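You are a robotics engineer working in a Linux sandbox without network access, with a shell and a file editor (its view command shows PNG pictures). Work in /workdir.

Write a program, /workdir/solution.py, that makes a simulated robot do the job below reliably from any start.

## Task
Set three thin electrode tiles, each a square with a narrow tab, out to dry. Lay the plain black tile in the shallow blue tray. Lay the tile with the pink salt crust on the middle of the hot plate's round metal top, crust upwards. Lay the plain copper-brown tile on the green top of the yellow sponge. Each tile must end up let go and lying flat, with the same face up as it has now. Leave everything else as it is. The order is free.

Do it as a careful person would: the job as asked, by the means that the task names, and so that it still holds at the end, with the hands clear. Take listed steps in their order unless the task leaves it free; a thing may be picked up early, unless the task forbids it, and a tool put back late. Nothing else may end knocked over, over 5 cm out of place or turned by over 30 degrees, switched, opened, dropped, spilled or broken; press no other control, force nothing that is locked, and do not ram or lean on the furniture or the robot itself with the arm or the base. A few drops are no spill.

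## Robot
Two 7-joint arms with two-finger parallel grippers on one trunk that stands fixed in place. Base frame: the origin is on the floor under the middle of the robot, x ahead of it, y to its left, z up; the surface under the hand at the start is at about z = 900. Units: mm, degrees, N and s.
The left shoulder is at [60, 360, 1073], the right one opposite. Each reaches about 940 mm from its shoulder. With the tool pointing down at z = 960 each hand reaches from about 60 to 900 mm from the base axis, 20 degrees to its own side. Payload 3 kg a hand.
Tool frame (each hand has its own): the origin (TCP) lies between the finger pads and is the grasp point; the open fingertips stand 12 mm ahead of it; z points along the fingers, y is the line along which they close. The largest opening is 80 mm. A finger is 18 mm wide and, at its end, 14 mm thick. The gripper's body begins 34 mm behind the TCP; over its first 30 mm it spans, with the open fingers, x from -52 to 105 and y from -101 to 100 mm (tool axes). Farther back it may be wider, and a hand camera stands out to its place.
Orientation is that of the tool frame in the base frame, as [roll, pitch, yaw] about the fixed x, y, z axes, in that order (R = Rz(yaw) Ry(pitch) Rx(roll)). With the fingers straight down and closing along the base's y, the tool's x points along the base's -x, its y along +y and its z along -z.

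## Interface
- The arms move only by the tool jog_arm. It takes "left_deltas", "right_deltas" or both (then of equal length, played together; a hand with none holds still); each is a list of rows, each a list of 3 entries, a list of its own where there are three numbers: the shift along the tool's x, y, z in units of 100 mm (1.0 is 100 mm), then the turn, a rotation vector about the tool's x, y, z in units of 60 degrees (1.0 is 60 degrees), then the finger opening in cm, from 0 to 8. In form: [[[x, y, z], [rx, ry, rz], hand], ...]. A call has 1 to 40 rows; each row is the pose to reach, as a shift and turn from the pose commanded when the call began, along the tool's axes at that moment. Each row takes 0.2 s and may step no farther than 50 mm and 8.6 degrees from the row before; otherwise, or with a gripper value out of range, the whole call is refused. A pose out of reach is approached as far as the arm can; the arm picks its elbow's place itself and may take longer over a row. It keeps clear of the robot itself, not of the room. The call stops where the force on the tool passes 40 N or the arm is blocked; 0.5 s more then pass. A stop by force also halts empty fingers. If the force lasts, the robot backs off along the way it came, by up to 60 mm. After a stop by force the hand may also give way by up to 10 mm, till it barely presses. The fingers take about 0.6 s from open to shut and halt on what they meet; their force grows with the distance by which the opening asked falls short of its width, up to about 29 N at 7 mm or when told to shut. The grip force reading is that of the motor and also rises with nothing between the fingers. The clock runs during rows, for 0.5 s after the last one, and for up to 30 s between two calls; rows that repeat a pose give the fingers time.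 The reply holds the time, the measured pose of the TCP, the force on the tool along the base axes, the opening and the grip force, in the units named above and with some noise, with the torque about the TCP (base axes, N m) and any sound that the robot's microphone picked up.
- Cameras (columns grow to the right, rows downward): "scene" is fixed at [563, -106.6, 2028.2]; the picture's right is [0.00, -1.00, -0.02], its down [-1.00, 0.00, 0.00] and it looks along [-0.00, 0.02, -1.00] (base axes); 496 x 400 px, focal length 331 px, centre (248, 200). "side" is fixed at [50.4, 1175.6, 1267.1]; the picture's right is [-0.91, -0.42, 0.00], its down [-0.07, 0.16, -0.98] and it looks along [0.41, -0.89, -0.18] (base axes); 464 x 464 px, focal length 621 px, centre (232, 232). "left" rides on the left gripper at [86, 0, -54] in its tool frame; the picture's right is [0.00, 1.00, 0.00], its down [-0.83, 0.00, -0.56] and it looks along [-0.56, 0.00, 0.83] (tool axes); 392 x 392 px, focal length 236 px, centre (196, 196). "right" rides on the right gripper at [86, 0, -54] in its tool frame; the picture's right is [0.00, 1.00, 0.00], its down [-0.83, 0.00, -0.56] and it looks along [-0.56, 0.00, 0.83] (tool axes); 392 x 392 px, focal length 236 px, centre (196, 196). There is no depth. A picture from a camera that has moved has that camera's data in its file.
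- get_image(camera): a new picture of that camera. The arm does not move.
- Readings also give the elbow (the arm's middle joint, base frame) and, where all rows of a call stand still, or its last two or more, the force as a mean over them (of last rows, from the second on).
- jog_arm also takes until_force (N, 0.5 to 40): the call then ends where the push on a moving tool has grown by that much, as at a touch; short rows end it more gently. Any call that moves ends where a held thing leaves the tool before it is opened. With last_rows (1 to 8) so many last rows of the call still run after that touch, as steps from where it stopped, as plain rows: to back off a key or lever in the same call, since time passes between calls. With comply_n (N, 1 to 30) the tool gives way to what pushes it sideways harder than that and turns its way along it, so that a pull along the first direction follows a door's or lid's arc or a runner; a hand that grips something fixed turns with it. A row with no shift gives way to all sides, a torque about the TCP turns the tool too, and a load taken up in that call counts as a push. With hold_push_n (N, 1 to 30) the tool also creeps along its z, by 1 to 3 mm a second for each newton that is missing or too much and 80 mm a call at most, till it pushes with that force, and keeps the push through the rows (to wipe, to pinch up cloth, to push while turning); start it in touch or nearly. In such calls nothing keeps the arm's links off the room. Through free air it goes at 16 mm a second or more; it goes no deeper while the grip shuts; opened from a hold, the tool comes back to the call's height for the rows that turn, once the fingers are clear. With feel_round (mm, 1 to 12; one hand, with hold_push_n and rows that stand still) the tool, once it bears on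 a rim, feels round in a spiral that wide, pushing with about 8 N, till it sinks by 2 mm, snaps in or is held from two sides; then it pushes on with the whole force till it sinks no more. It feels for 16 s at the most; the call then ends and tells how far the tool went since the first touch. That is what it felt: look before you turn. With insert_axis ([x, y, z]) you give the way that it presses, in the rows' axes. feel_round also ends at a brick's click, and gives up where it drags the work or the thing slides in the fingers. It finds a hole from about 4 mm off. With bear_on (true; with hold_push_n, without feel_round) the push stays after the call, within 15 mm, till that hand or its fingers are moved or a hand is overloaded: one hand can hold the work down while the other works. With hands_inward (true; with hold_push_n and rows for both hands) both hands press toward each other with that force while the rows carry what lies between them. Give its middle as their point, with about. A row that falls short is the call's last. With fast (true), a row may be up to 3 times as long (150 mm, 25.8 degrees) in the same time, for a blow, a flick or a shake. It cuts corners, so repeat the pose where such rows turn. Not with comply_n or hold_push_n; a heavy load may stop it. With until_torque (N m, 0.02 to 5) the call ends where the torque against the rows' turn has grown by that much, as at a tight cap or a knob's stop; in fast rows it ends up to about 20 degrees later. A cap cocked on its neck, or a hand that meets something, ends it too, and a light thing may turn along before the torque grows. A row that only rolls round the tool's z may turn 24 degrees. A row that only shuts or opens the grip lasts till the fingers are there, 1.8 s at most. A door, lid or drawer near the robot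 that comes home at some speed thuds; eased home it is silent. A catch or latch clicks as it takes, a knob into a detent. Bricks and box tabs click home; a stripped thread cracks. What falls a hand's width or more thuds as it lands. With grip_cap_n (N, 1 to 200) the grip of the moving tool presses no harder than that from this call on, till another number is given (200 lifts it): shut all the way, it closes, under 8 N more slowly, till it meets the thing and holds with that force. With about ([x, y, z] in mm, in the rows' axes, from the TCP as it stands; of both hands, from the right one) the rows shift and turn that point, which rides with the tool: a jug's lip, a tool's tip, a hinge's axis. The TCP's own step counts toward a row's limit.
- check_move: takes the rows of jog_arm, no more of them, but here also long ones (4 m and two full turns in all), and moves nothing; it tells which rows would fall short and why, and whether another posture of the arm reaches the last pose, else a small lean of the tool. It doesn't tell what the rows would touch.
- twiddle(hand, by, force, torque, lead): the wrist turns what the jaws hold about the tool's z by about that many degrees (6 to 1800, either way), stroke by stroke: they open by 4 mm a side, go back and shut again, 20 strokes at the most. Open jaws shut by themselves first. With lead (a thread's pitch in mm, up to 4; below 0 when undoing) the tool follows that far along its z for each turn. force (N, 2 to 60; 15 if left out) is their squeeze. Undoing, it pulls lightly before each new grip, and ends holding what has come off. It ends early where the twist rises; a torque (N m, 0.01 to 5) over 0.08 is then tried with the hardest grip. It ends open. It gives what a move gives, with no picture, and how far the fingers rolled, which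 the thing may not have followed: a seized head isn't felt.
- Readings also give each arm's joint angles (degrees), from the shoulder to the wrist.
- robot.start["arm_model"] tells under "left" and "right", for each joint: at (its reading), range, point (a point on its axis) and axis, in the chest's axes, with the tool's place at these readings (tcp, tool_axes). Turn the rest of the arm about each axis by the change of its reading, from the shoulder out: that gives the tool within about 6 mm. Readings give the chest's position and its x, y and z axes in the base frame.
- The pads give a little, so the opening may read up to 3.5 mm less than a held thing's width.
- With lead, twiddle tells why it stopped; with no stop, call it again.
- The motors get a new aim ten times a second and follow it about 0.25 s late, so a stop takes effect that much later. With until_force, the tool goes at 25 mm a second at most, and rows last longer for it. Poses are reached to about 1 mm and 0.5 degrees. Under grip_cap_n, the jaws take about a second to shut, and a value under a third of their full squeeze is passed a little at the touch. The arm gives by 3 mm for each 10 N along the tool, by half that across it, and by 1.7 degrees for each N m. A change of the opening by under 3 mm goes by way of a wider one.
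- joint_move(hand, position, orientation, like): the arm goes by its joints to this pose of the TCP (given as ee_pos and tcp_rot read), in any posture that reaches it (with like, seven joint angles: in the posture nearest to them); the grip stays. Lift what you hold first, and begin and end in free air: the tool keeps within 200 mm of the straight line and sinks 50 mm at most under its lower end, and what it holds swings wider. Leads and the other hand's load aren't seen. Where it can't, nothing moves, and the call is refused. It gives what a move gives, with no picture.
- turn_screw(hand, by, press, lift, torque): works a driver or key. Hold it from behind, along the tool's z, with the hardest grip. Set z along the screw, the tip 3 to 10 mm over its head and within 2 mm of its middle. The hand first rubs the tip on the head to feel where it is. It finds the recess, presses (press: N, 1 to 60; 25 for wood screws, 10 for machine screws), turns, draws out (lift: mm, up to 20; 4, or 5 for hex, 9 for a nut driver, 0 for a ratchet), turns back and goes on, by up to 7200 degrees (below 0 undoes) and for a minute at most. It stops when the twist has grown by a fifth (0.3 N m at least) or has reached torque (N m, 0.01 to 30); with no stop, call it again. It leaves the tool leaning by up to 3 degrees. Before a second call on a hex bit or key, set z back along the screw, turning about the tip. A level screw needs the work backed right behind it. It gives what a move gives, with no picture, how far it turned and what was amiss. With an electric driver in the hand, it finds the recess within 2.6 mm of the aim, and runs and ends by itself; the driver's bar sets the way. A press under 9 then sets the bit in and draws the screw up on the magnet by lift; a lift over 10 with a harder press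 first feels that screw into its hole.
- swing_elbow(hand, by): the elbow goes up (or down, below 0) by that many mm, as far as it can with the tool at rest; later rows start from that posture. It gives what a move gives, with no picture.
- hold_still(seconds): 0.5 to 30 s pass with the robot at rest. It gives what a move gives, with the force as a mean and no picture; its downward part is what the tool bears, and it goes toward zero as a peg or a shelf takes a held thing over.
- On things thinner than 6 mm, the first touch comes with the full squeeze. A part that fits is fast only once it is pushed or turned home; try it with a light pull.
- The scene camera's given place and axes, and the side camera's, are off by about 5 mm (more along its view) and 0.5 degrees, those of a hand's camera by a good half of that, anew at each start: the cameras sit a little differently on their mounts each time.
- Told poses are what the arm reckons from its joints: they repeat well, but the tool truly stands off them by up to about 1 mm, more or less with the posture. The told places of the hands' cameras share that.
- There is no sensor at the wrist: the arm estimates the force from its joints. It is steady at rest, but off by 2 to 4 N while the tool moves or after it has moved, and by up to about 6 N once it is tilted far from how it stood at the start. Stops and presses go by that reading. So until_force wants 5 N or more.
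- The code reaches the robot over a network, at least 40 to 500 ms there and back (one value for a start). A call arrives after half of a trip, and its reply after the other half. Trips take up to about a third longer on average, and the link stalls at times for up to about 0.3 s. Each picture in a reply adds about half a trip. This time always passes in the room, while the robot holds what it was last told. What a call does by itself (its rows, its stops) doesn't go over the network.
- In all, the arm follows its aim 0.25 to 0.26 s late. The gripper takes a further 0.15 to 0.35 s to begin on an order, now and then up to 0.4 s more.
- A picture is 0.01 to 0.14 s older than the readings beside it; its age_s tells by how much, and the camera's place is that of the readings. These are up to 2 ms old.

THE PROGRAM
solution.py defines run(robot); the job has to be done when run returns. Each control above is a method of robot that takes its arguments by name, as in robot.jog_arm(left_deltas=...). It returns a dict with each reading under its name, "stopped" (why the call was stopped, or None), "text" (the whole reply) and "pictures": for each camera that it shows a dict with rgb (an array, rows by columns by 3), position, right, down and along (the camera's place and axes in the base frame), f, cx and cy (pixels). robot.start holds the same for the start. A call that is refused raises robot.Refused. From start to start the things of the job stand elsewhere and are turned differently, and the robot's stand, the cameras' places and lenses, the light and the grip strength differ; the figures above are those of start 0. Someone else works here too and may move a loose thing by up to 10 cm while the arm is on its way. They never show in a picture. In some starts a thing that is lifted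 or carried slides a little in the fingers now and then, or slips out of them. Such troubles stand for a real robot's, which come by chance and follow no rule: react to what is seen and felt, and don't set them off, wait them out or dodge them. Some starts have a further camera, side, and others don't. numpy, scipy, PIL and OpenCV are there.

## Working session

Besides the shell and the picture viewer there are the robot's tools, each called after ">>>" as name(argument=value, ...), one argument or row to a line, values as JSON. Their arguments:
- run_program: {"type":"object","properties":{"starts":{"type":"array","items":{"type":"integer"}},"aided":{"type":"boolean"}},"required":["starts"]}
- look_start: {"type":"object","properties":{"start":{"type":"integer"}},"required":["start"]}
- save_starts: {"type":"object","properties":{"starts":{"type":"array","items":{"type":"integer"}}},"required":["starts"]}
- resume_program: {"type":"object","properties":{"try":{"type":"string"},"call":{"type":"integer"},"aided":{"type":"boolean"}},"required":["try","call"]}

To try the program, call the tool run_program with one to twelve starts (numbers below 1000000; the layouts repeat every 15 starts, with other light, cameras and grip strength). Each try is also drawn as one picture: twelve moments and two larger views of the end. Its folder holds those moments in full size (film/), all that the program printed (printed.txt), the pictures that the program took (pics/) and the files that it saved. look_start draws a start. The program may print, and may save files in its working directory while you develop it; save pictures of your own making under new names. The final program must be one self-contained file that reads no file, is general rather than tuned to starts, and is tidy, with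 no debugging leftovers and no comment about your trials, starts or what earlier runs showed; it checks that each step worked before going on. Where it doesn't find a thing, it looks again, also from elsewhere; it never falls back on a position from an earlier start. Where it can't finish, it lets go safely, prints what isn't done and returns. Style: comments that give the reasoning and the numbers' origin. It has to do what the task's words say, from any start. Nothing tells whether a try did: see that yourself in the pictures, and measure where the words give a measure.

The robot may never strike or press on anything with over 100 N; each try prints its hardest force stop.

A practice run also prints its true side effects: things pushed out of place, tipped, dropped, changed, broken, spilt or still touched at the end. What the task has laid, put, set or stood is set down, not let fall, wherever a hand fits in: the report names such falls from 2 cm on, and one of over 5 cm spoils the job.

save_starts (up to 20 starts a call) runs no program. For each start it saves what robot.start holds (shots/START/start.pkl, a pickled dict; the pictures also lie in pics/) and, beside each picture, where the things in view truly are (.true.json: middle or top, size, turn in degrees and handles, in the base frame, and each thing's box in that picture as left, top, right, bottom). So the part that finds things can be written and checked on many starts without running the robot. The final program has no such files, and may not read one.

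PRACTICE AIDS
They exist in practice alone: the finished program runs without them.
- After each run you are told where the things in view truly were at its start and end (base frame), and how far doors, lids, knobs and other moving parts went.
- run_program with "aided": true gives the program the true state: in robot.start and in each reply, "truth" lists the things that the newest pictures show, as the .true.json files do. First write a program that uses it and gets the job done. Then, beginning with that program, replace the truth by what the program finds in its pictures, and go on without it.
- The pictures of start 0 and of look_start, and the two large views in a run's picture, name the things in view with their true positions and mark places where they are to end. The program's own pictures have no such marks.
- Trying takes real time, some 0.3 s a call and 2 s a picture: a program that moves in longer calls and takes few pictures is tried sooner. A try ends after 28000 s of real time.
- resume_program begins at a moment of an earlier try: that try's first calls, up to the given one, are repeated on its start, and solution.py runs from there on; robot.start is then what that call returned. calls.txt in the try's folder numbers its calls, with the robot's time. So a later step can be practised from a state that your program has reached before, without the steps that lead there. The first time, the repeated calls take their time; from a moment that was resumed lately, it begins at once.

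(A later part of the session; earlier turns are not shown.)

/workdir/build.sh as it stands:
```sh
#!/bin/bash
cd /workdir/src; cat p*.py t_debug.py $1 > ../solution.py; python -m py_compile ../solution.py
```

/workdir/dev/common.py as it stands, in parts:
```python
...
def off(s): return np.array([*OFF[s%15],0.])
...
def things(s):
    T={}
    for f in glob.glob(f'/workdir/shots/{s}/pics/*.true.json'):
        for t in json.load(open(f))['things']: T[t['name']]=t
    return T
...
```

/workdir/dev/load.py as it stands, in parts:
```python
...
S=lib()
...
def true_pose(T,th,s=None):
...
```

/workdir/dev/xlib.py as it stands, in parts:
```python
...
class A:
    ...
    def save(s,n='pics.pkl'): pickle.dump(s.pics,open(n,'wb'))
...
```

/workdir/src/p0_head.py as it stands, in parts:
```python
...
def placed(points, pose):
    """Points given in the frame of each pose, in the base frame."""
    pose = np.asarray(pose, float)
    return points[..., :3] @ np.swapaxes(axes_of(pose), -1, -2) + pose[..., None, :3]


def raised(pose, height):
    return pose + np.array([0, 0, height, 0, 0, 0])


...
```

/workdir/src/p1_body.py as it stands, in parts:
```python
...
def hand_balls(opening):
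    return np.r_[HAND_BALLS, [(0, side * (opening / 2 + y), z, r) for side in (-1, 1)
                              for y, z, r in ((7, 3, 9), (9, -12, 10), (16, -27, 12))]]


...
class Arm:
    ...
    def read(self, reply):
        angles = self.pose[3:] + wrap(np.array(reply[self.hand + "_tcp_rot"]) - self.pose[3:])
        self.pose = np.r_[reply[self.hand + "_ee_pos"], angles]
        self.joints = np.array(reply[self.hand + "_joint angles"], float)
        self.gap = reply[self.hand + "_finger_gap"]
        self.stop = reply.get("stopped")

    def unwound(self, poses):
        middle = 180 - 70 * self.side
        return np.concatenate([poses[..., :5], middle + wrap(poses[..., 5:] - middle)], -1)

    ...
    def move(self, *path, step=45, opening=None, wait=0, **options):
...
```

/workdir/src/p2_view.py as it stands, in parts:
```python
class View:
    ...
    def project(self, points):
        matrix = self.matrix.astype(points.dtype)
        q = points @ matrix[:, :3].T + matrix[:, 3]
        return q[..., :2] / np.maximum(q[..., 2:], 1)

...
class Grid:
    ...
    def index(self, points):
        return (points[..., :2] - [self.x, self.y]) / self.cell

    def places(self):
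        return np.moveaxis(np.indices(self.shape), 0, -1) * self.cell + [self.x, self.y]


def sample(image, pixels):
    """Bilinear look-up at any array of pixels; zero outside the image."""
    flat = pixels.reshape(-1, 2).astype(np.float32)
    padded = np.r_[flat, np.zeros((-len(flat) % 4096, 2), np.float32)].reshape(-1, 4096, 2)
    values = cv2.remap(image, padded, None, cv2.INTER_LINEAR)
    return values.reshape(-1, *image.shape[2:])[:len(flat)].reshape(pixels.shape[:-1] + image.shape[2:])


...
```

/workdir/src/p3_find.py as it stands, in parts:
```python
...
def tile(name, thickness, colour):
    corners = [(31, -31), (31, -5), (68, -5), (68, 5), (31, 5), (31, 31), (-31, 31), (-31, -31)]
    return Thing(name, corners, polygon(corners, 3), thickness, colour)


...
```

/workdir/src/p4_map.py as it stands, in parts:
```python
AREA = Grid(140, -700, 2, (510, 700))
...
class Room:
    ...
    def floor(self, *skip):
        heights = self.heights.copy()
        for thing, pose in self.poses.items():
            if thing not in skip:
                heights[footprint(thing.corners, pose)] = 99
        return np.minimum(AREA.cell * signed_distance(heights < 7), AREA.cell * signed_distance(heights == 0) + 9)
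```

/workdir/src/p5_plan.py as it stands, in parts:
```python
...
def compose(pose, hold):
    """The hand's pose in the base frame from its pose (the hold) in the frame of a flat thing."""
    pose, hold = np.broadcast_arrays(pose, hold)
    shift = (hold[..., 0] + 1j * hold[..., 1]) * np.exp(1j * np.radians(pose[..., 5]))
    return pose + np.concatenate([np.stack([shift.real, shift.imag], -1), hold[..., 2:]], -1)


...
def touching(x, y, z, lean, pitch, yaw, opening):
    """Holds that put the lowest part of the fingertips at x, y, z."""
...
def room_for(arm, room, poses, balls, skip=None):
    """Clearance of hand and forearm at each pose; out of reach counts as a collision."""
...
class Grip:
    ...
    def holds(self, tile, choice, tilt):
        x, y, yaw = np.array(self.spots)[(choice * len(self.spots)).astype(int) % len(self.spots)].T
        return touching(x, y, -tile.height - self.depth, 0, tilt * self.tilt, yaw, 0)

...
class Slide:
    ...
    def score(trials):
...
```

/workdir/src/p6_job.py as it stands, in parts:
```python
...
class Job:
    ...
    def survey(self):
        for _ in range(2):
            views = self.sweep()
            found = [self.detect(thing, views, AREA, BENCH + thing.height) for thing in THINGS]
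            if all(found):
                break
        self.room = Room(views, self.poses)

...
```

```bash
cd /workdir/dev; cat plib.py world.py; cat d13.py | head -60; ls /tmp/room*.pkl; ls ../shots | tr '\n' ' '
```

```text
from load import *
import world
from common import start
class Rob:
    def __init__(s,st): s.start=st
def setup(s,like=None):
    T=things(s); poses={th:true_pose(T,th,s) for th in (S.BLACK,S.SALT,S.COPPER,S.TRAY,S.SPONGE,S.PLATE)}
    R=S.Room.__new__(S.Room); R.poses=poses; R.edge,R.wall,R.heights,R.field=pickle.load(open(f'/tmp/room{s}.pkl','rb'))
    return R,{h:S.Arm(Rob(start(s)),h) for h in S.HANDS}
def true_clear(arm,s,poses,opening):
    poses=np.atleast_2d(poses); B=S.hand_balls(opening); D,N=world.sdf(S.placed(B,poses),s,('table',),True); D=(D-B[:,3:4]).min((0,1))
    q,m=arm.chain.reach(poses); c,r=arm.chain.link_balls(q); D=np.minimum(D,(world.sdf(c,s,('table',),True)[0]-r[:,None]).min((0,1)))
    return '%.0f %s'%(D.min(),N[D.argmin()])
def true_room(s):
    T=things(s); poses={th:true_pose(T,th,s) for th in (S.BLACK,S.SALT,S.COPPER,S.TRAY,S.SPONGE,S.PLATE)}
    R=S.Room.__new__(S.Room); R.poses=poses; o=off(s); R.edge,R.wall=354+o[0],1110+o[0]
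    P=S.AREA.places()-o[:2]; H=np.zeros(S.AREA.shape)
    for x,y,r,h in world.CYL.values(): m=np.hypot(P[...,0]-x,P[...,1]-y)<r; H[m]=np.maximum(H[m],h)
    for n,(x0,x1,y0,y1,h) in world.BOX.items():
        m=(P[...,0]>=x0)&(P[...,0]<=x1)&(P[...,1]>=y0)&(P[...,1]<=y1); H[m]=np.maximum(H[m],h)
    R.heights=H; return fieldify(R),{h:S.Arm(Rob(start(s)),h) for h in S.HANDS}
def fieldify(R):
    free=S.ndimage.maximum_filter(R.heights,2)[::2,::2,None]<np.maximum(np.arange(0,420,4)-1,7); R.field=4*S.signed_distance(free); return R
import numpy as np
from common import off
CYL={'lbeaker':(920,-140,37,95),'sbeaker':(960,-30,29,76),'bottle':(910,100,35,115),'bottlecap':(910,100,27,153),'cyl':(950,210,17,250),'cylbase':(950,210,33,10),'flask':(980,320,42,60),'flaskn':(980,320,22,145),
 'timer':(850,-245,31,62),'j1':(655,-175,26,78),'j2':(650,-250,26,78),'j3':(640,-308,26,78),'probe':(735,-324,10,165),'plate':(730,400,60,80)}
BOX={'cell':(635,735,-90,10,40),'scale':(640,830,150,300,20),'hot':(635,810,325,475,66),'meter':(665,805,-455,-335,81),'supply':(640,850,-720,-520,105),'bath':(625,780,532,728,130),
 'wall':(1110,1300,-900,900,800),'pillar':(1075,1110,-235,-135,800),'sockR':(950,1050,-510,-420,130),'sockL':(950,1050,420,520,130),'table':(350,1100,-1500,1500,-3)}
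def sdf(X,s,skip=(),names=False):
    X=X-off(s)-[0,0,900]; D=[];N=[]
    for n,(x,y,r,h) in CYL.items():
        if any(n.startswith(k) for k in skip): continue
        a=np.hypot(X[...,0]-x,X[...,1]-y)-r; b=X[...,2]-h
        D.append(np.hypot(np.maximum(a,0),np.maximum(b,0))+np.minimum(np.maximum(a,b),0)); N.append(n)
    for n,(x0,x1,y0,y1,h) in BOX.items():
        if n in skip: continue
        a=np.maximum(x0-X[...,0],X[...,0]-x1); b=np.maximum(y0-X[...,1],X[...,1]-y1); c=X[...,2]-h
        D.append(np.sqrt(np.maximum(a,0)**2+np.maximum(b,0)**2+np.maximum(c,0)**2)+np.minimum(np.maximum(np.maximum(a,b),c),0)); N.append(n)
    D=np.stack(D,-1)
    return (D,N) if names else D.min(-1)
from looks import *
import dataclasses
V=[v for n,th,W,p0,p,sh,true,z in recorded('014_start23') if th is S.TRAY and n in (48,49,50,51,52,83,84,85,86) for v in W[-1:] for _ in [setattr(v,'p',true)]]
T=S.TRAY
for top in (20,21,22):
  for L,W in ((110,75),(108,73),(107,72),(106,71)):
    r=[]
    for tp in (2,4,6):
        T.outline=S.polygon(S.oblong(L,W),11); T.height=top; T.taper=tp
        R=[S.refine(T,[v],v.p*[1,1,0,1,1,1]+[0,0,900+top,0,0,0]) for v in V]
        r.append('%.2f/%.1f'%(np.mean([x[1] for x in R]),np.mean([np.hypot(*(x[0]-v.p)[:2]) for x,v in zip(R,V)])))
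    print(top,L,W,r)
/tmp/room0.pkl
/tmp/room1.pkl
/tmp/room11.pkl
/tmp/room14.pkl
/tmp/room6.pkl
/tmp/room7.pkl
0 1 10 11 12 13 14 15 16 17 18 19 2 3 4 5 6 7 8 9 
```

>>> look_start(
  start=14,
)

```text
time_s: 0.0
left_ee_pos: [457.5, 321.9, 1185.9]
left_tcp_rot: [-180.0, 0.0, -180.0]
left_ft_force: [0.0, 0.0, 0.0]
left_torque: [0.0, 0.0, 0.0]
left_finger_gap: 80.0
left_gripper_force: 0.0
left_joint angles: [2.4, -29.1, 2.5, 130.7, 1.2, 78.4, 4.3]
left_elbow: [-21.9, 359.8, 1389.0]
right_ee_pos: [621.3, -88.7, 1162.0]
right_tcp_rot: [-180.0, -0.1, -179.9]
right_ft_force: [0.0, 0.0, 0.0]
right_torque: [0.0, 0.0, 0.0]
right_finger_gap: 80.0
right_gripper_force: 0.1
right_joint angles: [21.1, 11.4, 5.2, 90.4, -1.0, 78.3, 26.3]
right_elbow: [191.0, -301.0, 1366.1]
chest position: [-0.0, -0.2, 1073.1]
chest axes: [[1.0, -0.0002, 0.0], [0.0002, 1.0, 0.0], [0.0, 0.0, 1.0]]
pictures: runs/016_start14/pics/000_scene.png, runs/016_start14/pics/000_right.png, runs/016_start14/pics/000_left.png, runs/016_start14/pics/000_side.png
```

View /workdir/runs/016_start14/pics/000_scene.png

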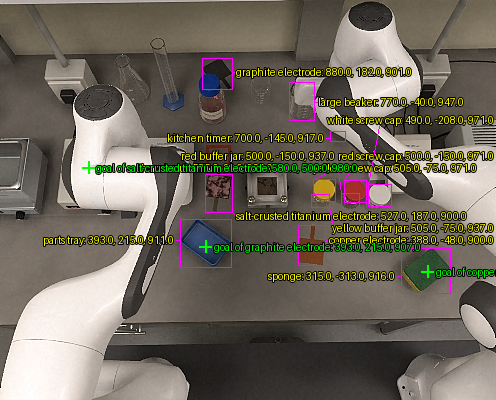

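```bash
cd /workdir/dev; cat load.py common.py | head -70; cat looks.py; python - <<'E'
from plib import *
for s in range(15):
    T=things(s); p=true_pose(T,S.BLACK,s); print(s, np.round(p[[0,1,5]]), np.round(p[:2]-off(s)[:2]))
print([ (k,v['centre'],v['size']) for k,v in things(0).items()])
E
```

```text
import sys,pickle,glob,time,numpy as np,cv2
sys.path.insert(0,'/workdir/dev')
from common import off,things,save
import types
def lib(*parts):
    m=types.ModuleType('S'); sys.modules['S']=m
    fs=sorted(glob.glob('/workdir/src/p*.py'))
    for f in fs: exec(compile(open(f).read(),f,'exec'),m.__dict__)
    return m
S=lib()
def survey(s,cal=True):
    f=sorted(glob.glob(f'/workdir/runs/*_start{s}/survey.pkl'))[-1]
    st,P=pickle.load(open(f,'rb')); V={h:[S.View(p[3],S.finger_shapes(p[1],p[2])) for p in P if p[0]==h] for h in S.HANDS}
    if cal:
        import os
        c=f.replace('/workdir/runs/','/tmp/cal_').replace('/survey','')
        if os.path.exists(c): M=pickle.load(open(c,'rb'))
        else: M={h:S.calibrate(V[h]) for h in V}; pickle.dump(M,open(c,'wb'))
        for h in V:
            for v in V[h]: v.correct(M[h])
    for h in V:
        grey=np.median(np.concatenate([v.rgb[v.clear>0][::50] for v in V[h]]),0)
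        for v in V[h]: v.grey=grey; v.edges=S.edges(v)
    return st,V['left']+V['right'],S.View([p for p in P if p[0]=='scene'][0][3])

def true_pose(T,th,s=None):
    n={S.BLACK:'graphite electrode',S.SALT:'salt-crusted titanium electrode',S.COPPER:'copper electrode',S.TRAY:'parts tray',S.SPONGE:'sponge',S.PLATE:'hot plate'}[th]
    t=T.get(n); 
    if th is S.PLATE: return S.flat(*(off(s)+[730,400,980]),0)
    c=np.array(t['centre'],float)
    if th is S.SPONGE: k=np.array(t['corners']); d=k[2]-k[1]; d2=k[1]-k[0]; d=max(d,d2,key=lambda d:np.hypot(*d[:2])); return S.flat(c[0],c[1],932,np.degrees(np.arctan2(d[1],d[0])))
    if th is S.TRAY: return S.flat(c[0],c[1],922,t['yaw'])
    y=t['yaw']-90; return S.flat(c[0]-18.5*np.cos(np.radians(y)),c[1]-18.5*np.sin(np.radians(y)),900+th.height,y)
import pickle,numpy as np,cv2,json,glob
OFF={0: (0, 0), 1: (-150, 0), 2: (-50, 50), 3: (0, 50), 4: (-50, 0), 5: (0, 0), 6: (-150, -100), 7: (-50, 50), 8: (-100, -50), 9: (-100, 50), 10: (-50, 50), 11: (-50, 50), 12: (-50, -50), 13: (-50, 0), 14: (-150, 100)}
def off(s): return np.array([*OFF[s%15],0.])
def start(s): return pickle.load(open(f'/workdir/shots/{s}/start.pkl','rb'))
def things(s):
    T={}
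    for f in glob.glob(f'/workdir/shots/{s}/pics/*.true.json'):
        for t in json.load(open(f))['things']: T[t['name']]=t
    return T
def proj(pic,X):
    X=np.asarray(X,float)-pic['position']; z=X@pic['along']
    return np.stack([X@pic['right']/z*pic['f']+pic['cx']-.5,X@pic['down']/z*pic['f']+pic['cy']-.5],-1)
def ortho(pic,o,u,v,ur,vr,s=3,grid=50):
    U,V=np.meshgrid(np.arange(ur[0],ur[1],1/s),np.arange(vr[0],vr[1],1/s))
    X=np.asarray(o)+U[...,None]*np.asarray(u)+V[...,None]*np.asarray(v)
    ab=proj(pic,X).astype('f4'); ab[((X-pic['position'])@pic['along'])<=0]=-9
    im=cv2.remap(pic['rgb'],ab[...,0],ab[...,1],cv2.INTER_CUBIC)
    if grid:
      for k in range(ur[0],ur[1]):
        if k%grid==0: im[::6,int((k-ur[0])*s)]=(255,0,0); cv2.putText(im,str(k),(int((k-ur[0])*s),10),0,.35,(0,0,255))
      for k in range(vr[0],vr[1]):
        if k%grid==0: im[int((k-vr[0])*s),::6]=(255,0,0); cv2.putText(im,str(k),(0,int((k-vr[0])*s)),0,.35,(0,0,255))
    return im
def save(im,n='/tmp/a.png'): cv2.imwrite(n,np.ascontiguousarray(im[...,::-1]))
from load import *
TH={t.name:t for t in S.THINGS}
def mk(rgb,matrix,clear,position,lens,grey=None):
    v=S.View.__new__(S.View); v.rgb,v.matrix,v.clear,v.position,v.lens=rgb,matrix,clear,position,lens
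    v.grey=grey; v.edges=S.edges(v); return v
def draw(v,th,pose,col=(0,255,0),k=1):
    im=cv2.resize(v.rgb,None,fx=k,fy=k).copy(); im[cv2.resize(v.clear,None,fx=k,fy=k)==0]//=2
    P=(v.project(S.placed(th.outline*[1,1,0,0],pose))+.5)*k-.5
    for p in P: cv2.circle(im,tuple(np.round(p).astype(int)),1,col,-1)
    return im
if __name__=='__main__':
    L=pickle.load(open(f'/workdir/runs/{sys.argv[1]}/looks.pkl','rb')); ims=[]
    for n in map(int,sys.argv[2:]):
        for m,name,vs,p0,(p,sh) in L:
            if m==n:
                im=draw(mk(*vs[-1]),TH[name],p); cv2.putText(im,'%d %.2f'%(n,sh),(4,16),0,.5,(255,255,0)); ims.append(im); break
    while len(ims)%4: ims.append(ims[0]*0)
    save(np.vstack([np.hstack(ims[i:i+4]) for i in range(0,len(ims),4)]))
def recorded(run):
    import re
    L=pickle.load(open(f'/workdir/runs/{run}/looks.pkl','rb')); W=pickle.load(open(f'/workdir/runs/{run}/views.pkl','rb'))
    lines=[l for l in open(f'/workdir/runs/{run}/log.txt') if re.search(r' refine \w+ [1-8] #',l)]
    for (n,name,vs,p0,(p,sh)),l in zip(L,lines):
        m=re.search(r'err (\S+) (\S+) (\S+) z(\S+)',l); th=TH[name]
        true=p-[float(m[1]),float(m[2]),0,0,0,float(m[3])] if m else None
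        grey=lambda v:min(W,key=lambda w:abs(w[1][0,0]-v[4][0,0]))[7]
        yield n,th,[mk(*v,grey(v)) for v in vs],p0,p,sh,true,float(m[4]) if m else 0
def survey_views(run):
    return [mk(rgb,mat,np.unpackbits(cl).reshape(rgb.shape[:2]),pos,lens,grey) for rgb,lens,told,pos,axes,mat,cl,grey in pickle.load(open(f'/workdir/runs/{run}/views.pkl','rb'))]
0 [ 822.  -96. -122.] [822. -96.]
1 [ 856. -160.   74.] [1006. -160.]
2 [754.  44.   2.] [804.  -6.]
3 [ 801.  -36. -263.] [801. -86.]
4 [784. -77. -85.] [834. -77.]
5 [ 803.  -90. -253.] [803. -90.]
6 [898. -83. -61.] [1048.   17.]
7 [ 688. -143.   62.] [ 738. -193.]
8 [ 751.  -75. -191.] [851. -25.]
9 [ 698.    7. -100.] [798. -43.]
10 [ 780.   58. -168.] [830.   8.]
11 [751. -21.  80.] [801. -71.]
12 [768. -70.  32.] [818. -20.]
13 [ 800.    8. -104.] [850.   8.]
14 [ 896.  192. -148.] [1046.   92.]Traceback (most recent call last):
  File "<stdin>", line 4, in <module>
KeyError: 'centre'
```

```bash
cd /workdir/dev; cat > d14.py <<'E'
from plib import *
import itertools
np.set_printoptions(suppress=True,linewidth=220,precision=1)
rng=np.random.default_rng(0)
def spread(score,places,low,high,rounds=70):
    low,high=np.array(low,float),np.array(high,float); n=len(places)
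    near=S.cKDTree(places[:,:2]).query(places[:,:2],min(n,13))[1]
    best=rng.uniform(low,high,(n,len(low))); val=np.full(n,-999.)
    for i in range(rounds):
        if i<12 or i%8==0: t=rng.uniform(low,high,best.shape)
        else:
            fade=0.03**(i/rounds)
            t=best[near[np.arange(n),rng.integers(near.shape[1],size=n)]]
            t=np.clip(t+rng.normal(0,.25*fade,t.shape)*(rng.random(t.shape)<.5)*(high-low),low,high)
        v=score(places,t); b=v>val; best[b]=t[b]; val[b]=v[b]
    return best,val
def press_hold(tile,yaw0,t):
    x=t[:,0]; y=t[:,1]*(x<25)
    return S.touching(x,y,0,t[:,2],t[:,3],t[:,4]-yaw0,t[:,5])
if __name__=='__main__':
  s=int(sys.argv[1]); R,A=(true_room if sys.argv[2]=='t' else setup)(s); tile=S.BLACK; p0=R.poses[tile]
  fl=R.floor(tile); k=15
  G=np.stack(np.meshgrid(np.arange(-14,5),np.arange(-22,12),indexing='ij'),-1)*k
  P=p0+np.pad(G,((0,0),(0,0),(0,4)))
  rim=S.sample(fl,S.AREA.index(S.placed(tile.outline[::2]*[1,1,0,0],P))[...,::-1]).min(-1)
  lab=S.ndimage.label(rim>-3)[0]; ok=lab==lab[14,22]; places=P[ok]; print(len(places),p0)
  out={}
  t0=time.time()
  for h,arm in A.items():
    m=180-70*arm.side
    def sc(pl,t):
        H=S.compose(pl,press_hold(tile,p0[5],t)); 
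        v=np.where(t[:,5]>40,80,0)
        t[:,5]=v; H=S.compose(pl,press_hold(tile,p0[5],t)); r=np.zeros(len(H))
        for o in (0,80):
            if (v==o).any(): r[v==o]=S.room_for(arm,R,H[v==o],S.hand_balls(o))
        return r
    out['press',h]=spread(sc,places,[-25,-25,-35,-45,m-160,0],[60,25,35,45,m+160,80],100)
    for name,g in (('tab',S.Grip([(x,0,y) for x in (45,52,60) for y in (0,180)],10,24,42)),('sides',S.BY_SIDES)):
        def sg(pl,t): return S.room_for(arm,R,arm.unwound(S.compose(pl,g.holds(tile,*t.T))),S.hand_balls(g.opening))
        out[name,h]=spread(sg,places,[0,-1],[1,1],60)
  print(time.time()-t0)
  for name in ('press','tab','sides'):
    v=np.maximum(out[name,'left'][1],out[name,'right'][1]); M=np.full(ok.shape,np.nan); M[ok]=v
    cols=np.where(ok.any(0))[0][::-1]
    print(name,'y from',P[0,cols[0],1]-off(s)[1],'to',P[0,cols[-1],1]-off(s)[1])
    for i in np.where(ok.any(1))[0][::-1]: print('%4.0f'%(P[i,0,0]-off(s)[0]),''.join('   ' if np.isnan(M[i,j]) else ' --' if M[i,j]<-9 else '%3.0f'%M[i,j] for j in cols))
E
python d14.py 14 t & python d14.py 6 t > /tmp/o6; wait; cat /tmp/o6
```

```text
145 [ 895.7  191.8  903.     0.     0.  -148. ]
215 [898.  -82.8 903.    0.    0.  -61. ]Traceback (most recent call last):
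  File "/workdir/dev/d14.py", line 38, in <module>
    out['press',h]=spread(sc,places,[-25,-25,-35,-45,m-160,0],[60,25,35,45,m+160,80],100)
                   ~~~~~~^^^^^^^^^^^^^^^^^^^^^^^^^^^^^^^^^^^^^^^^^^^^^^^^^^^^^^^^^^^^^^^^
  File "/workdir/dev/d14.py", line 15, in spread
    v=score(places,t); b=v>val; best[b]=t[b]; val[b]=v[b]
  File "/workdir/dev/d14.py", line 32, in sc
    H=S.compose(pl,press_hold(tile,p0[5],t));
                   ~~~~~~~~~~^^^^^^^^^^^^^^
  File "/workdir/dev/d14.py", line 19, in press_hold
    return S.touching(x,y,0,t[:,2],t[:,3],t[:,4]-yaw0,t[:,5])
           ~~~~~~~~~~^^^^^^^^^^^^^^^^^^^^^^^^^^^^^^^^^^^^^^^^
  File "/workdir/src/p5_plan.py", line 46, in touching
    across = -np.tanh(40 * axes[..., 2, :2]) * [9, opening / 2 + 14]
             ~~~~~~~~~~~~~~~~~~~~~~~~~~~~~~~~^~~~~~~~~~~~~~~~~~~~~~~
ValueError: setting an array element with a sequence. The requested array has an inhomogeneous shape after 1 dimensions. The detected shape was (2,) + inhomogeneous part.
Traceback (most recent call last):
  File "/workdir/dev/d14.py", line 38, in <module>
    out['press',h]=spread(sc,places,[-25,-25,-35,-45,m-160,0],[60,25,35,45,m+160,80],100)
                   ~~~~~~^^^^^^^^^^^^^^^^^^^^^^^^^^^^^^^^^^^^^^^^^^^^^^^^^^^^^^^^^^^^^^^^
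  File "/workdir/dev/d14.py", line 15, in spread
    v=score(places,t); b=v>val; best[b]=t[b]; val[b]=v[b]
  File "/workdir/dev/d14.py", line 32, in sc
    H=S.compose(pl,press_hold(tile,p0[5],t));
                   ~~~~~~~~~~^^^^^^^^^^^^^^
  File "/workdir/dev/d14.py", line 19, in press_hold
    return S.touching(x,y,0,t[:,2],t[:,3],t[:,4]-yaw0,t[:,5])
           ~~~~~~~~~~^^^^^^^^^^^^^^^^^^^^^^^^^^^^^^^^^^^^^^^^
  File "/workdir/src/p5_plan.py", line 46, in touching
    across = -np.tanh(40 * axes[..., 2, :2]) * [9, opening / 2 + 14]
             ~~~~~~~~~~~~~~~~~~~~~~~~~~~~~~~~^~~~~~~~~~~~~~~~~~~~~~~
ValueError: setting an array element with a sequence. The requested array has an inhomogeneous shape after 1 dimensions. The detected shape was (2,) + inhomogeneous part.
```

```bash
cd /workdir/dev; python - <<'E'
s=open('d14.py').read()
s=s.replace("def press_hold(tile,yaw0,t):","def press_hold(tile,yaw0,t,o):").replace("t[:,2],t[:,3],t[:,4]-yaw0,t[:,5])","t[:,2]+4*np.sign(t[:,2]),t[:,3],t[:,4]-yaw0,o)")
a=s.index("    def sc(pl,t):"); b=s.index("    for name,g in")
s=s[:a]+'''    for o in (0,80):
        out['press%d'%o,h]=spread(lambda pl,t:S.room_for(arm,R,S.compose(pl,press_hold(tile,p0[5],t,o)),S.hand_balls(o)),places,[-25,-25,-31,-45,m-160],[60,25,31,45,m+160],100)
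'''+s[b:]
s=s.replace("('press','tab','sides')","('press0','press80','tab','sides')")
open('d14.py','w').write(s)
E
python d14.py 14 t & python d14.py 6 t > /tmp/o6; wait; cat /tmp/o6
```

```text
145 [ 895.7  191.8  903.     0.     0.  -148. ]
10.142743110656738
press0 y from 256.8035063883143 to -238.1964936116857
1061  -5 -5 -5 -6 -2  2  5  5  8  1  4  3  9  7  2  3 -4 -8 -- -- -- -6 -1 -4 -6                           
1046  -7 -8 -6 -2  4  5  6  5  4  8  8  5  7  6  0 -3 -0 -5 -8 -7 -8 -6 -3 -7 -6 -7                      27
1031           -1  3  4  3  5  6  9  6  3  3  3  6 -2          -- -6 -8 -7 -4 -6 -2 -5  0  8 14 25 29 36 35
1016                  1 11 10  2 11  4  3  6  2  6                      -8 -7 -8 -5 -2  5  9 19 21 28 34 39
1001                     8  6  3  5  6  7  6  5  5  4                   --              1  8 14 22 24 31 36
 986                                    4  2  0  3  2                                        16 25 30 32 36
 971                                          1  3                                              25 31 33 37
 956                                             7                                              22 22 29 35
 941                                                                                               18 27 28
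 926                                                                                                     13
press80 y from 256.8035063883143 to -238.1964936116857
1061  -5 -4 -- -- -6  0  5  4  6  3  4  2  4  3  4 -2  1  2 -2 -2 -0  0  1 -1 -1                           
1046  -4 -4 -- -7 -0  2  7  7  8  9  9  5  5  5 -2  2 -2 -4 -2 -6  0  1  2  2  3 -2                      30
1031           -4 -2  2  7 11  8  4  9 10  5  4  1  2          -5 -3 -4 -2 -5  0  1  5  3 17 31 38 40 40 40
1016                 -1  7 11  8  7  5 11 10 10  1                      -7 -6 -1 -5  3  9 14 26 32 38 39 37
1001                     5  9  6  6  6  9 11 11  6 -1                   -3              2 14 28 32 40 41 42
 986                                    6  5  4  9  5                                        26 36 39 40 42
 971                                          2  7                                              35 40 41 43
 956                                            10                                              28 37 36 38
 941                                                                                               24 35 38
 926                                                                                                     39
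tab y from 256.8035063883143 to -238.1964936116857
1061  -- -- -- -- -- -- -- --  2  5  2 -5 -- -- -- -- -- -- -- -- -- -- -- -- --                           
1046  -- -- -- -- -- -- -- -- -2  7  4 -3 -- -- -- -8 -- -- -- -- -- -- -- -- -- --                      15
1031           -- -- -- -- -- -8  2  4 -5 -- -- -- --          -- -- -- -- -- -- -- -- -- -- -- -- -7  3 15
1016                 -- -- -- -- -6 -9 -- -- -- --                      -- -- -- -- -- -- -- -- -- -5  4 13
1001                    -- -- -- -- -- -- -- -- -- --                   --             -- -- -- -- -2  4 11
 986                                   -- -- -- -- --                                        -- -8  2  6  8
 971                                         -8 -4                                              -9  1  6  7
 956                                             1                                               1  2  3  3
 941                                                                                               -0 -1 -3
 926                                                                                                     --
sides y from 256.8035063883143 to -238.1964936116857
1061  -- -- -- -- -- -- -- -- -- -- -- -- -- -- -4 -- -- -- -- -- -- -- -- -- --                           
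1046  -- -- -- -- -- -- -- -- -- -9 -8 -3 -5 -- -7 -- -- -- -- -- -- -- -- -- -- -8                       7
1031           -- -- -- -- -- -- -2 -1  2 -1  0  0 -5          -- -- -- -- -- -- -- -7 -8 -- -- -- -7 -1  4
1016                 -- -- -- -- -5  6  3  2 -5  4                      -- -- -- -- -- -7 -- -- -- -- -7 -1
1001                    -- -- -- -- -1  4  3 -0 -6 --                   --             -9 -- -- -- -- --  1
 986                                    4  6 -1 -- --                                        -- -- -1  0  4
 971                                         -- --                                              -5  7 11 14
 956                                            --                                              -2  5 15 20
 941                                                                                                3 11 22
 926                                                                                                     15
215 [898.  -82.8 903.    0.    0.  -61. ]
13.5970778465271
press0 y from 182.18046458207883 to -312.8195354179212
1063  -7 -- -- -- -- -- -7 -5 -4 -2 -6 -5 -6 -4  0  2  2  2                                     26 29 22 17
1048  -- -7 -9 -8 -7 -5 -6  3  3  2  2  1  1 -3  4  3  4  4                               23 27 29 28 28 29
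1033  -- -9 -6 -3 -3 -1  2  5  6  9 10  3 -1 -3  1  3  4  3 -1 -3  1  9 12 12 13 21 19 22 32 32 32 33 35 35
1018  -- -- -6 -4 -4  4  3  6  9 10  7  4 -4  3        3  3  1  1  0  2  5 12 17 18 21 28 27 34 37 38 40 41
1003     -9 -1  3  8  9  9  2  6 10  2 -3                 3  4  4  8 12 14 15 18 20 25 28 33 37 39 39 40 40
 988        -7  3  4  6  3  2 -1  4  3                       4  5  5          23 26 26 27 36 40 40 41 40 34
 973        -3  4  1          -1 -3                         -6 -2                27 28 33 39 39 41 41 37 37
 958                             -3                                              27 32 38 38 38 39 41 40 35
 943                                                                                38 38 38 41 39 36 34 38
 928                                                                                   37 40 41 37 37 34 32
 913                                                                                   38 40       32 32 34
 898                                                                                                  28 30
 883                                                                                                  25 27
 868                                                                                                     27
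 853                                                                                                     24
 838                                                                                                     13
press80 y from 182.18046458207883 to -312.8195354179212
1063  -- -- -- -- -- -2 -2  6  1 -0  5  1  1  1 -3 11  7 -1                                     24 24 26 29
1048  -- -- -- -- -1 -0  3 10  8  5  5  2  4  1  0  6  8  7                               29 29 37 32 35 32
1033  -- -6 -8 -8  1  6  7 12  9  4  1  8  1  0 -1  4  4  4  7 11  5  4 12 18 29 30 33 36 37 37 38 37 41 38
1018  -- -- -8  2  3  4  9  6  6  1  2  0 -1  2        8  9 14 13 11  8 11 21 31 36 38 42 40 42 40 39 35 39
1003     -9 -1  5  5  4  4  4  7  7  6  6                14 10  8  4  2 16 26 30 37 39 39 38 43 41 39 36 30
 988        -- -8  1  3  2  8  7 10  8                       6  9  5          34 37 40 42 39 40 38 37 37 33
 973        -- -3  7           5 11                          3  9                40 40 41 39 39 39 41 40 41
 958                              2                                              38 41 43 38 41 36 38 40 41
 943                                                                                35 39 39 38 38 40 39 40
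 928                                                                                   35 40 42 40 39 39 39
 913                                                                                   40 42       35 37 38
 898                                                                                                  41 40
 883                                                                                                  35 39
 868                                                                                                     36
 853                                                                                                     32
 838                                                                                                     17
tab y from 182.18046458207883 to -312.8195354179212
1063  -- -- -- -- -- -- -- -- -- -- -- -- -- -- -- -- -- --                                     -- -- -- --
1048  -- -- -- -- -- -- -- -- -- -- -- -- -- -- -- -- -- --                               -- -- -- -- -- --
1033  -- -- -- -- -- -- -- -- -- -- -- -- -- -- -- -- -- -- -- -- -- -- -- -- -- -- -- -- -- -- -- -- -- --
1018  -- -- -- -- -- -- -- -- -- -- -- -- -- --       -- -- -- -- -- -- -- -- -- -- -- -- -- -- -- -- -8 -6
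1003     -- -- -- -- -- -- -- -- -- -- --                -- -- -- -8 -- -- -- -- -- -- -- -- -- -5 -1  3  6
 988        -- -- -- -- -- -- -- -- --                      -- -- -7          -- -- -- -9 -4  2  7  9 15 17
 973        -- -- --          -- --                         -- -4                -1  0  3  4 12 17 22 27 28
 958                             --                                               7  8 11 14 20 28 34 33 27
 943                                                                                15 20 23 30 35 33 25 20
 928                                                                                   27 32 37 32 30 24 17
 913                                                                                   34 38       26 19 13
 898                                                                                                  20 16
 883                                                                                                  14 11
 868                                                                                                      3
 853                                                                                                     --
 838                                                                                                     --
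sides y from 182.18046458207883 to -312.8195354179212
1063  -- -- -- -- -- -- -- -- -5 -4 -7 -- -- -5 -4 -- -- --                                     20 16 12  4
1048  -- -- -- -- -- -- -- -- -- -6 -4 -4 -7 -8 -6 -8 -- --                                9 20 28 24 17  3
1033  -- -- -- -- -- -- -- -- -- -7 -2 -7 -- -7 -6 -1 -- -- -- -- -- -3 -3 -6 -7 -0  0  2  8 15 26 32 17 11
1018  -- -- -- -- -- -- -- -- -- -- -- -9 -8 --       -- -- -- -- -- -8  2 -2 -1  1  0 -0  2  8 19 32 24 18
1003     -- -- -- -- -- -- -- -- -- -- --                -- -- -- -- -9 -8  2  3  4  2  0  2  7 16 26 32 22
 988        -- -- -- -- -- -- -- -- --                      -- -- --           4 -3 -2 -2  5  8 16 25 30 25
 973        -- -- --          -- --                         -- --                 1  4  7 10 11 18 21 28 33
 958                             --                                               0  4  9 17 21 23 29 36 31
 943                                                                                 7 11 19 25 32 38 34 32
 928                                                                                    5 10 20 31 33 29 28
 913                                                                                   -3  2       30 28 22
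 898                                                                                                  16 14
 883                                                                                                   2  2
 868                                                                                                     --
 853                                                                                                     --
 838                                                                                                      0
```

```bash
cd /workdir/dev; cat d4.py | head -30; sed -i "s/for name in ('press0','press80','tab','sides')/for name in ('press80','tab','sides')/; s/for o in (0,80):/for o in (80,):/" d14.py; python d14.py 14 m > /tmp/o14 & python d14.py 6 m > /tmp/o6; wait; cut -c1-100 /tmp/o14 | grep -v '^ 9[0-2]\|^ 8'; cut -c1-100 /tmp/o6 | grep -v '^ 9[0-4]\|^ 8' | head -10
```

```text
from load import *
ims=[]
for s in map(int,sys.argv[1:]):
    st,V,sc=survey(s); T=things(s); t=time.time()
    poses={th:true_pose(T,th,s) for th in (S.BLACK,S.SALT,S.COPPER,S.TRAY,S.SPONGE,S.PLATE)}
    R=S.Room(V,poses); print(s,R.edge-off(s)[0],R.wall-off(s)[0],time.time()-t)
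    pickle.dump((R.edge,R.wall,R.heights,R.field),open(f'/tmp/room{s}.pkl','wb'))
    H=R.heights; im=cv2.applyColorMap(np.uint8(np.clip((H+15)*1.15,0,255)),cv2.COLORMAP_TURBO)[...,::-1].copy(); im[H==0]=255; ims.append(im[::-1,::-1][:430,80:-80])
    save(ims[-1],f'/tmp/h{s}.png')
151 [ 895.7  191.8  903.     0.     0.  -148. ]
6.8739612102508545
press80 y from 256.8035063883143 to -238.1964936116857
1061  -- -- -- -8 -6 -1 -1  8  7 11  9  9  6  2  5 -0  2  7  5  6  7 -1 -3                          
1046  -- -- -- -- -0 -2 -5  8  8 10 12 14  8 13 12  8  3  6  5 -1  3  8  4 -5                       
1031  -- -- -- -- -4 -5  1  5  8  6  6  6  6 10 10  8  7     2  4  4  3  3  1 -1     2  1 -2  3  3  
1016           -- -6  2  3  5 10 11  6  6  8  7  2  3           2  4  4 -0 -3  0 -6 -4 -1  1  1  6  
1001                 -- -4  0        9  6  5  4  5  5                   -1             -7  3  9  8  
 986                    -8              1 -0  6  5  5                                         2  8 1
 971                                             7  8                                            2  
 956                                             2  7                                               
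 941                                               11                                               
tab y from 256.8035063883143 to -238.1964936116857
1061  -- -- -- -- -- -- -- -- -2 -1 -6 -- -- -- -- -- -- -- -- -- -- -- --                          
1046  -- -- -- -- -- -- -- -- -5  3 -8 -- -- -- -- -- -7 -- -- -- -- -- -- --                       
1031  -- -- -- -- -- -- -- -- -- -0 -4 -- -- -- -- -- --    -- -- -- -- -- -- --    -- -- -- -- -- -
1016           -- -- -- -- -- -- -- -- -- -- -- -- --          -- -- -- -- -- -- -- -- -- -- -- -- -
1001                 -- -- --       -- -- -- -- -- --                   --             -- -- -- -- -
 986                    --             -- -- -- -- --                                        -- -- -
 971                                            -7 --                                           -- -
 956                                             0 -6                                              -
 941                                               -1                                              -
sides y from 256.8035063883143 to -238.1964936116857
1061  -- -- -- -- -- -- -- -- -- -- -- -- -- -- -8 -2 -- -- -- -- -- -- --                          
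1046  -- -- -- -- -- -- -- -- -- -8 -5 -- -- -- -- -6 -8 -- -- -- -- -- -- --                       
1031  -- -- -- -- -- -- -- -- -- -6 -1 -6 -9 -- -6 -1 --    -- -- -- -- -- -- --    -7 -- -- -- -- -
1016           -- -- -- -- -- -- -- -4 -3 -7 -7 -3 -8          -- -- -- -- -- -- -- -- -- -- -- -- -
1001                 -- -- --       -5  3 -- -3 -8 --                   --             -- -- -- -- -
 986                    --              0 -- -- -- --                                        -- -- -
 971                                            -- --                                           -- -
 956                                            -- --                                              -
 941                                               --                                              -
222 [898.  -82.8 903.    0.    0.  -61. ]
8.978137969970703
press80 y from 182.18046458207883 to -312.8195354179212
1063  -- -- -- -- -- -- -- -- -7 -4 -2 -5 -8 -4 -4 --                                           10 1
1048  -- -- -- -- -- -- -- -9 -7 -6 -8 -5  0  1 -3 -5 -6                                     18 21 1
1033  -- -- -- -- -- -- -7 -7 -7 -8 -1 -1  0  0 -1  1  3 -0 -2 -2 -2  2  5  9 16 18 25 24 27 28 20 1
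1018  -- -- -8 -- -- -- -- -- -- -8 -2 -2 -1 -3 -3  1  4  4  1  1 -1  4  9 17 23 25 30 37 29 29 18 1
1003  -- -- -8 -- -- -- -5 -4 -1 -0 -1 -2 -7 -7           3  9 10  6  7  8 16 25 33 33 29 30 28 17 1
 988     -- -8 -- -- -- -- -5 -1  4  3 -3                 7 11  8  2  4       25 36 36 27 29 25 21 1
 973     -- -8 -- --           5  3  1                       1  2                34 29 28 29 25 25 2
```

```bash
cd /workdir/dev; python - <<'E'
from plib import *
N={}
for s in range(20):
    for k,v in things(s).items(): N.setdefault(k,[]).append(s)
print({k:len(v) for k,v in N.items()})
for s in (0,1,6,14):
  for k,v in things(s).items():
    if 'beaker' in k: print(s,k,{a:b for a,b in v.items() if a not in('box','name')})
st,V,sc=survey(6); X=off(6)+[950,-50,940]
V=[v for v in V if np.all(np.abs(v.project(X)-196)<130)]; V.sort(key=lambda v:np.linalg.norm(v.position-X))
ims=[]
for v in V[:3]:
    c=v.project(X).astype(int); im=cv2.copyMakeBorder(v.rgb,100,100,100,100,0)[c[1]:c[1]+200,c[0]:c[0]+200]; ims.append(cv2.resize(im,None,fx=2.5,fy=2.5,interpolation=cv2.INTER_CUBIC))
save(np.hstack(ims))
E
```

```text
{'graphite electrode': 20, 'parts tray': 20, 'salt-crusted titanium electrode': 20, 'hot plate': 20, 'copper electrode': 20, 'sponge': 20, 'white screw cap': 20, 'red screw cap': 20, 'sample jar': 16, 'yellow screw cap': 20, 'red buffer jar': 20, 'meter probe': 18, 'yellow buffer jar': 18, 'meter power key': 5, 'calibration key': 2, 'heat knob': 12, 'blue bottle cap': 2, 'bench scale': 6, 'bench scale tare button': 8, 'thumb nut': 11, 'dial': 4, 'tube fitting': 4, 'acidity meter': 1, 'kitchen timer': 2, 'large beaker': 1}
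14 large beaker {'centre': [770.0, -40.0, 947.0], 'size': [75.0, 71.0, 95.0], 'yaw': -90.0, 'tilt': 0, 'foot_top_z': [900.0, 995.0]}
```

View /tmp/a.png

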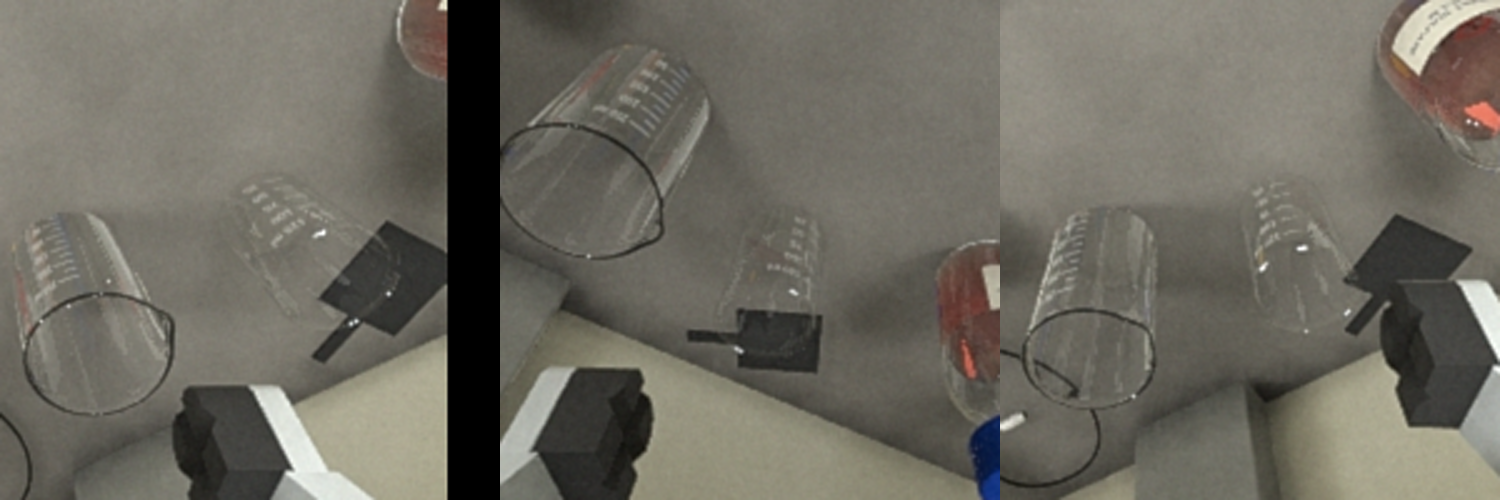

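```bash
cd /workdir; cat > src/t_beaker.py <<'E'


def _run(robot):
    arm = Arm(robot, 'right')
    P = lambda x, y, z, yaw=90: np.array([x, y, z, 180, -5 * 0, yaw], float)
    arm.move(P(600, -250, 1150, 180), P(790, -130, 1080, 270), wait=1, opening=80)
    print(arm.pose, arm.joints)
    arm.move(P(808, -130, 1000, 270), wait=1); print(arm.pose, arm.joints, arm.stop)
    robot.get_image(camera='right')
    arm.move(P(808, -130, 962, 270), step=8, until_force=6); print(arm.pose, arm.stop)
    arm.move(arm.pose, opening=30, grip_cap_n=5, wait=8); print(arm.gap, arm.pose)
    robot.get_image(camera='right')
    if arm.gap > 40:
        arm.move(arm.pose + [-15, 0, 1, 0, 0, 0], step=3, until_force=6); print(arm.pose, arm.stop, arm.gap)
    arm.move(arm.pose, opening=80, wait=3)
    arm.move(raised(arm.pose, 60), wait=1)
    robot.get_image(camera='right')
E
./build.sh t_beaker.py
```

```text
(no output)
```

>>> run_program(
  starts=[6],
  aided=true,
)

```text
start 6: the program ran to its end; ended at 17 s after 10 calls; force stops 0; side effects: none; picture: runs/017_start6/film.png
truly, at the start (base frame, mm): graphite electrode middle [907.0, -99.0, 901.0], turned 29.0 degrees; parts tray middle [271.0, -14.0, 911.0], turned -5.0 degrees; salt-crusted titanium electrode middle [527.0, -13.0, 900.0], turned -98.0 degrees; hot plate top [580.0, 300.0, 980.0], turned -90.0 degrees; copper electrode middle [277.0, -228.0, 900.0], turned -161.0 degrees; sponge middle [347.0, -387.0, 916.0]; red screw cap middle [500.0, -350.0, 971.0], turned -90.0 degrees; white screw cap middle [490.0, -408.0, 971.0], turned -90.0 degrees; meter probe middle [585.0, -424.0, 985.0], turned -90.0 degrees; yellow screw cap middle [505.0, -275.0, 971.0], turned -90.0 degrees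; red buffer jar middle [500.0, -350.0, 937.0], turned -90.0 degrees; sample jar middle [490.0, -408.0, 937.0], turned -90.0 degrees; yellow buffer jar middle [505.0, -275.0, 937.0], turned -90.0 degrees; meter power key middle [545.0, -475.0, 934.0], slid to -0.0 (shut 0.0, open 2.0); hot plate middle [573.0, 300.0, 940.0], turned -90.0 degrees; heat knob middle [476.0, 260.0, 932.0], turned to 0.0 degrees (shut 0.0, open 270.0)
truly, at the end (base frame, mm): graphite electrode middle [907.0, -99.0, 901.0], turned 29.0 degrees; parts tray middle [271.0, -14.0, 911.0], turned -5.0 degrees; salt-crusted titanium electrode middle [527.0, -13.0, 900.0], turned -98.0 degrees; hot plate top [580.0, 300.0, 980.0], turned -90.0 degrees; copper electrode middle [277.0, -228.0, 900.0], turned -161.0 degrees; sponge middle [347.0, -387.0, 916.0]; small beaker middle [794.0, -130.0, 938.0], turned -90.0 degrees; blue bottle cap middle [760.0, 0.0, 1040.0], turned -175.0 degrees; large beaker middle [770.0, -240.0, 947.0], turned -90.0 degrees; electrolyte stock bottle middle [760.0, 0.0, 972.0], turned -175.0 degrees; red rubber gasket middle [630.0, -15.0, 901.0], turned -90.0 degrees; thumb nut middle [575.0, -100.0, 933.0], turned -90.0 degrees; thumb nut middle [575.0, -180.0, 933.0], turned -90.0 degrees; measuring cylinder middle [800.0, 110.0, 1025.0], turned -90.0 degrees; dial middle [700.0, -345.0, 948.0], turned to 0.0 degrees (shut 0.0, open 355.0); hot plate middle [573.0, 300.0, 940.0], turned -90.0 degrees
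truly, parts that move: meter power key slides from 0 (shut) to 2 (open) mm: -0 at the start, -0 to -0 on the way, -0 at the end; heat knob turns from 0 (shut) to 270 (open) degrees: 0 at the start, 0 to 0 on the way, 0 at the end; dial turns from 0 (shut) to 355 (open) degrees: 0 at the start, 0 to 0 on the way, 0 at the end
[ 789.5 -129.7 1079.5  179.7    0.   270. ] [ 11.1  49.   14.1  44.  -10.5  88.1 -69.2]
[ 808.4 -130.5 1000.3  180.2   -0.3  269.9] [ 10.7  53.5  13.4  47.7 -11.2  79.6 -69.1] None
[ 808.8 -129.4  962.2  180.1    0.4  269.9] None
56.2 [ 808.8 -129.6  962.   180.1    0.4  269.9]
[ 793.6 -129.6  963.1  180.1    0.4  269.9] None 56.2
```

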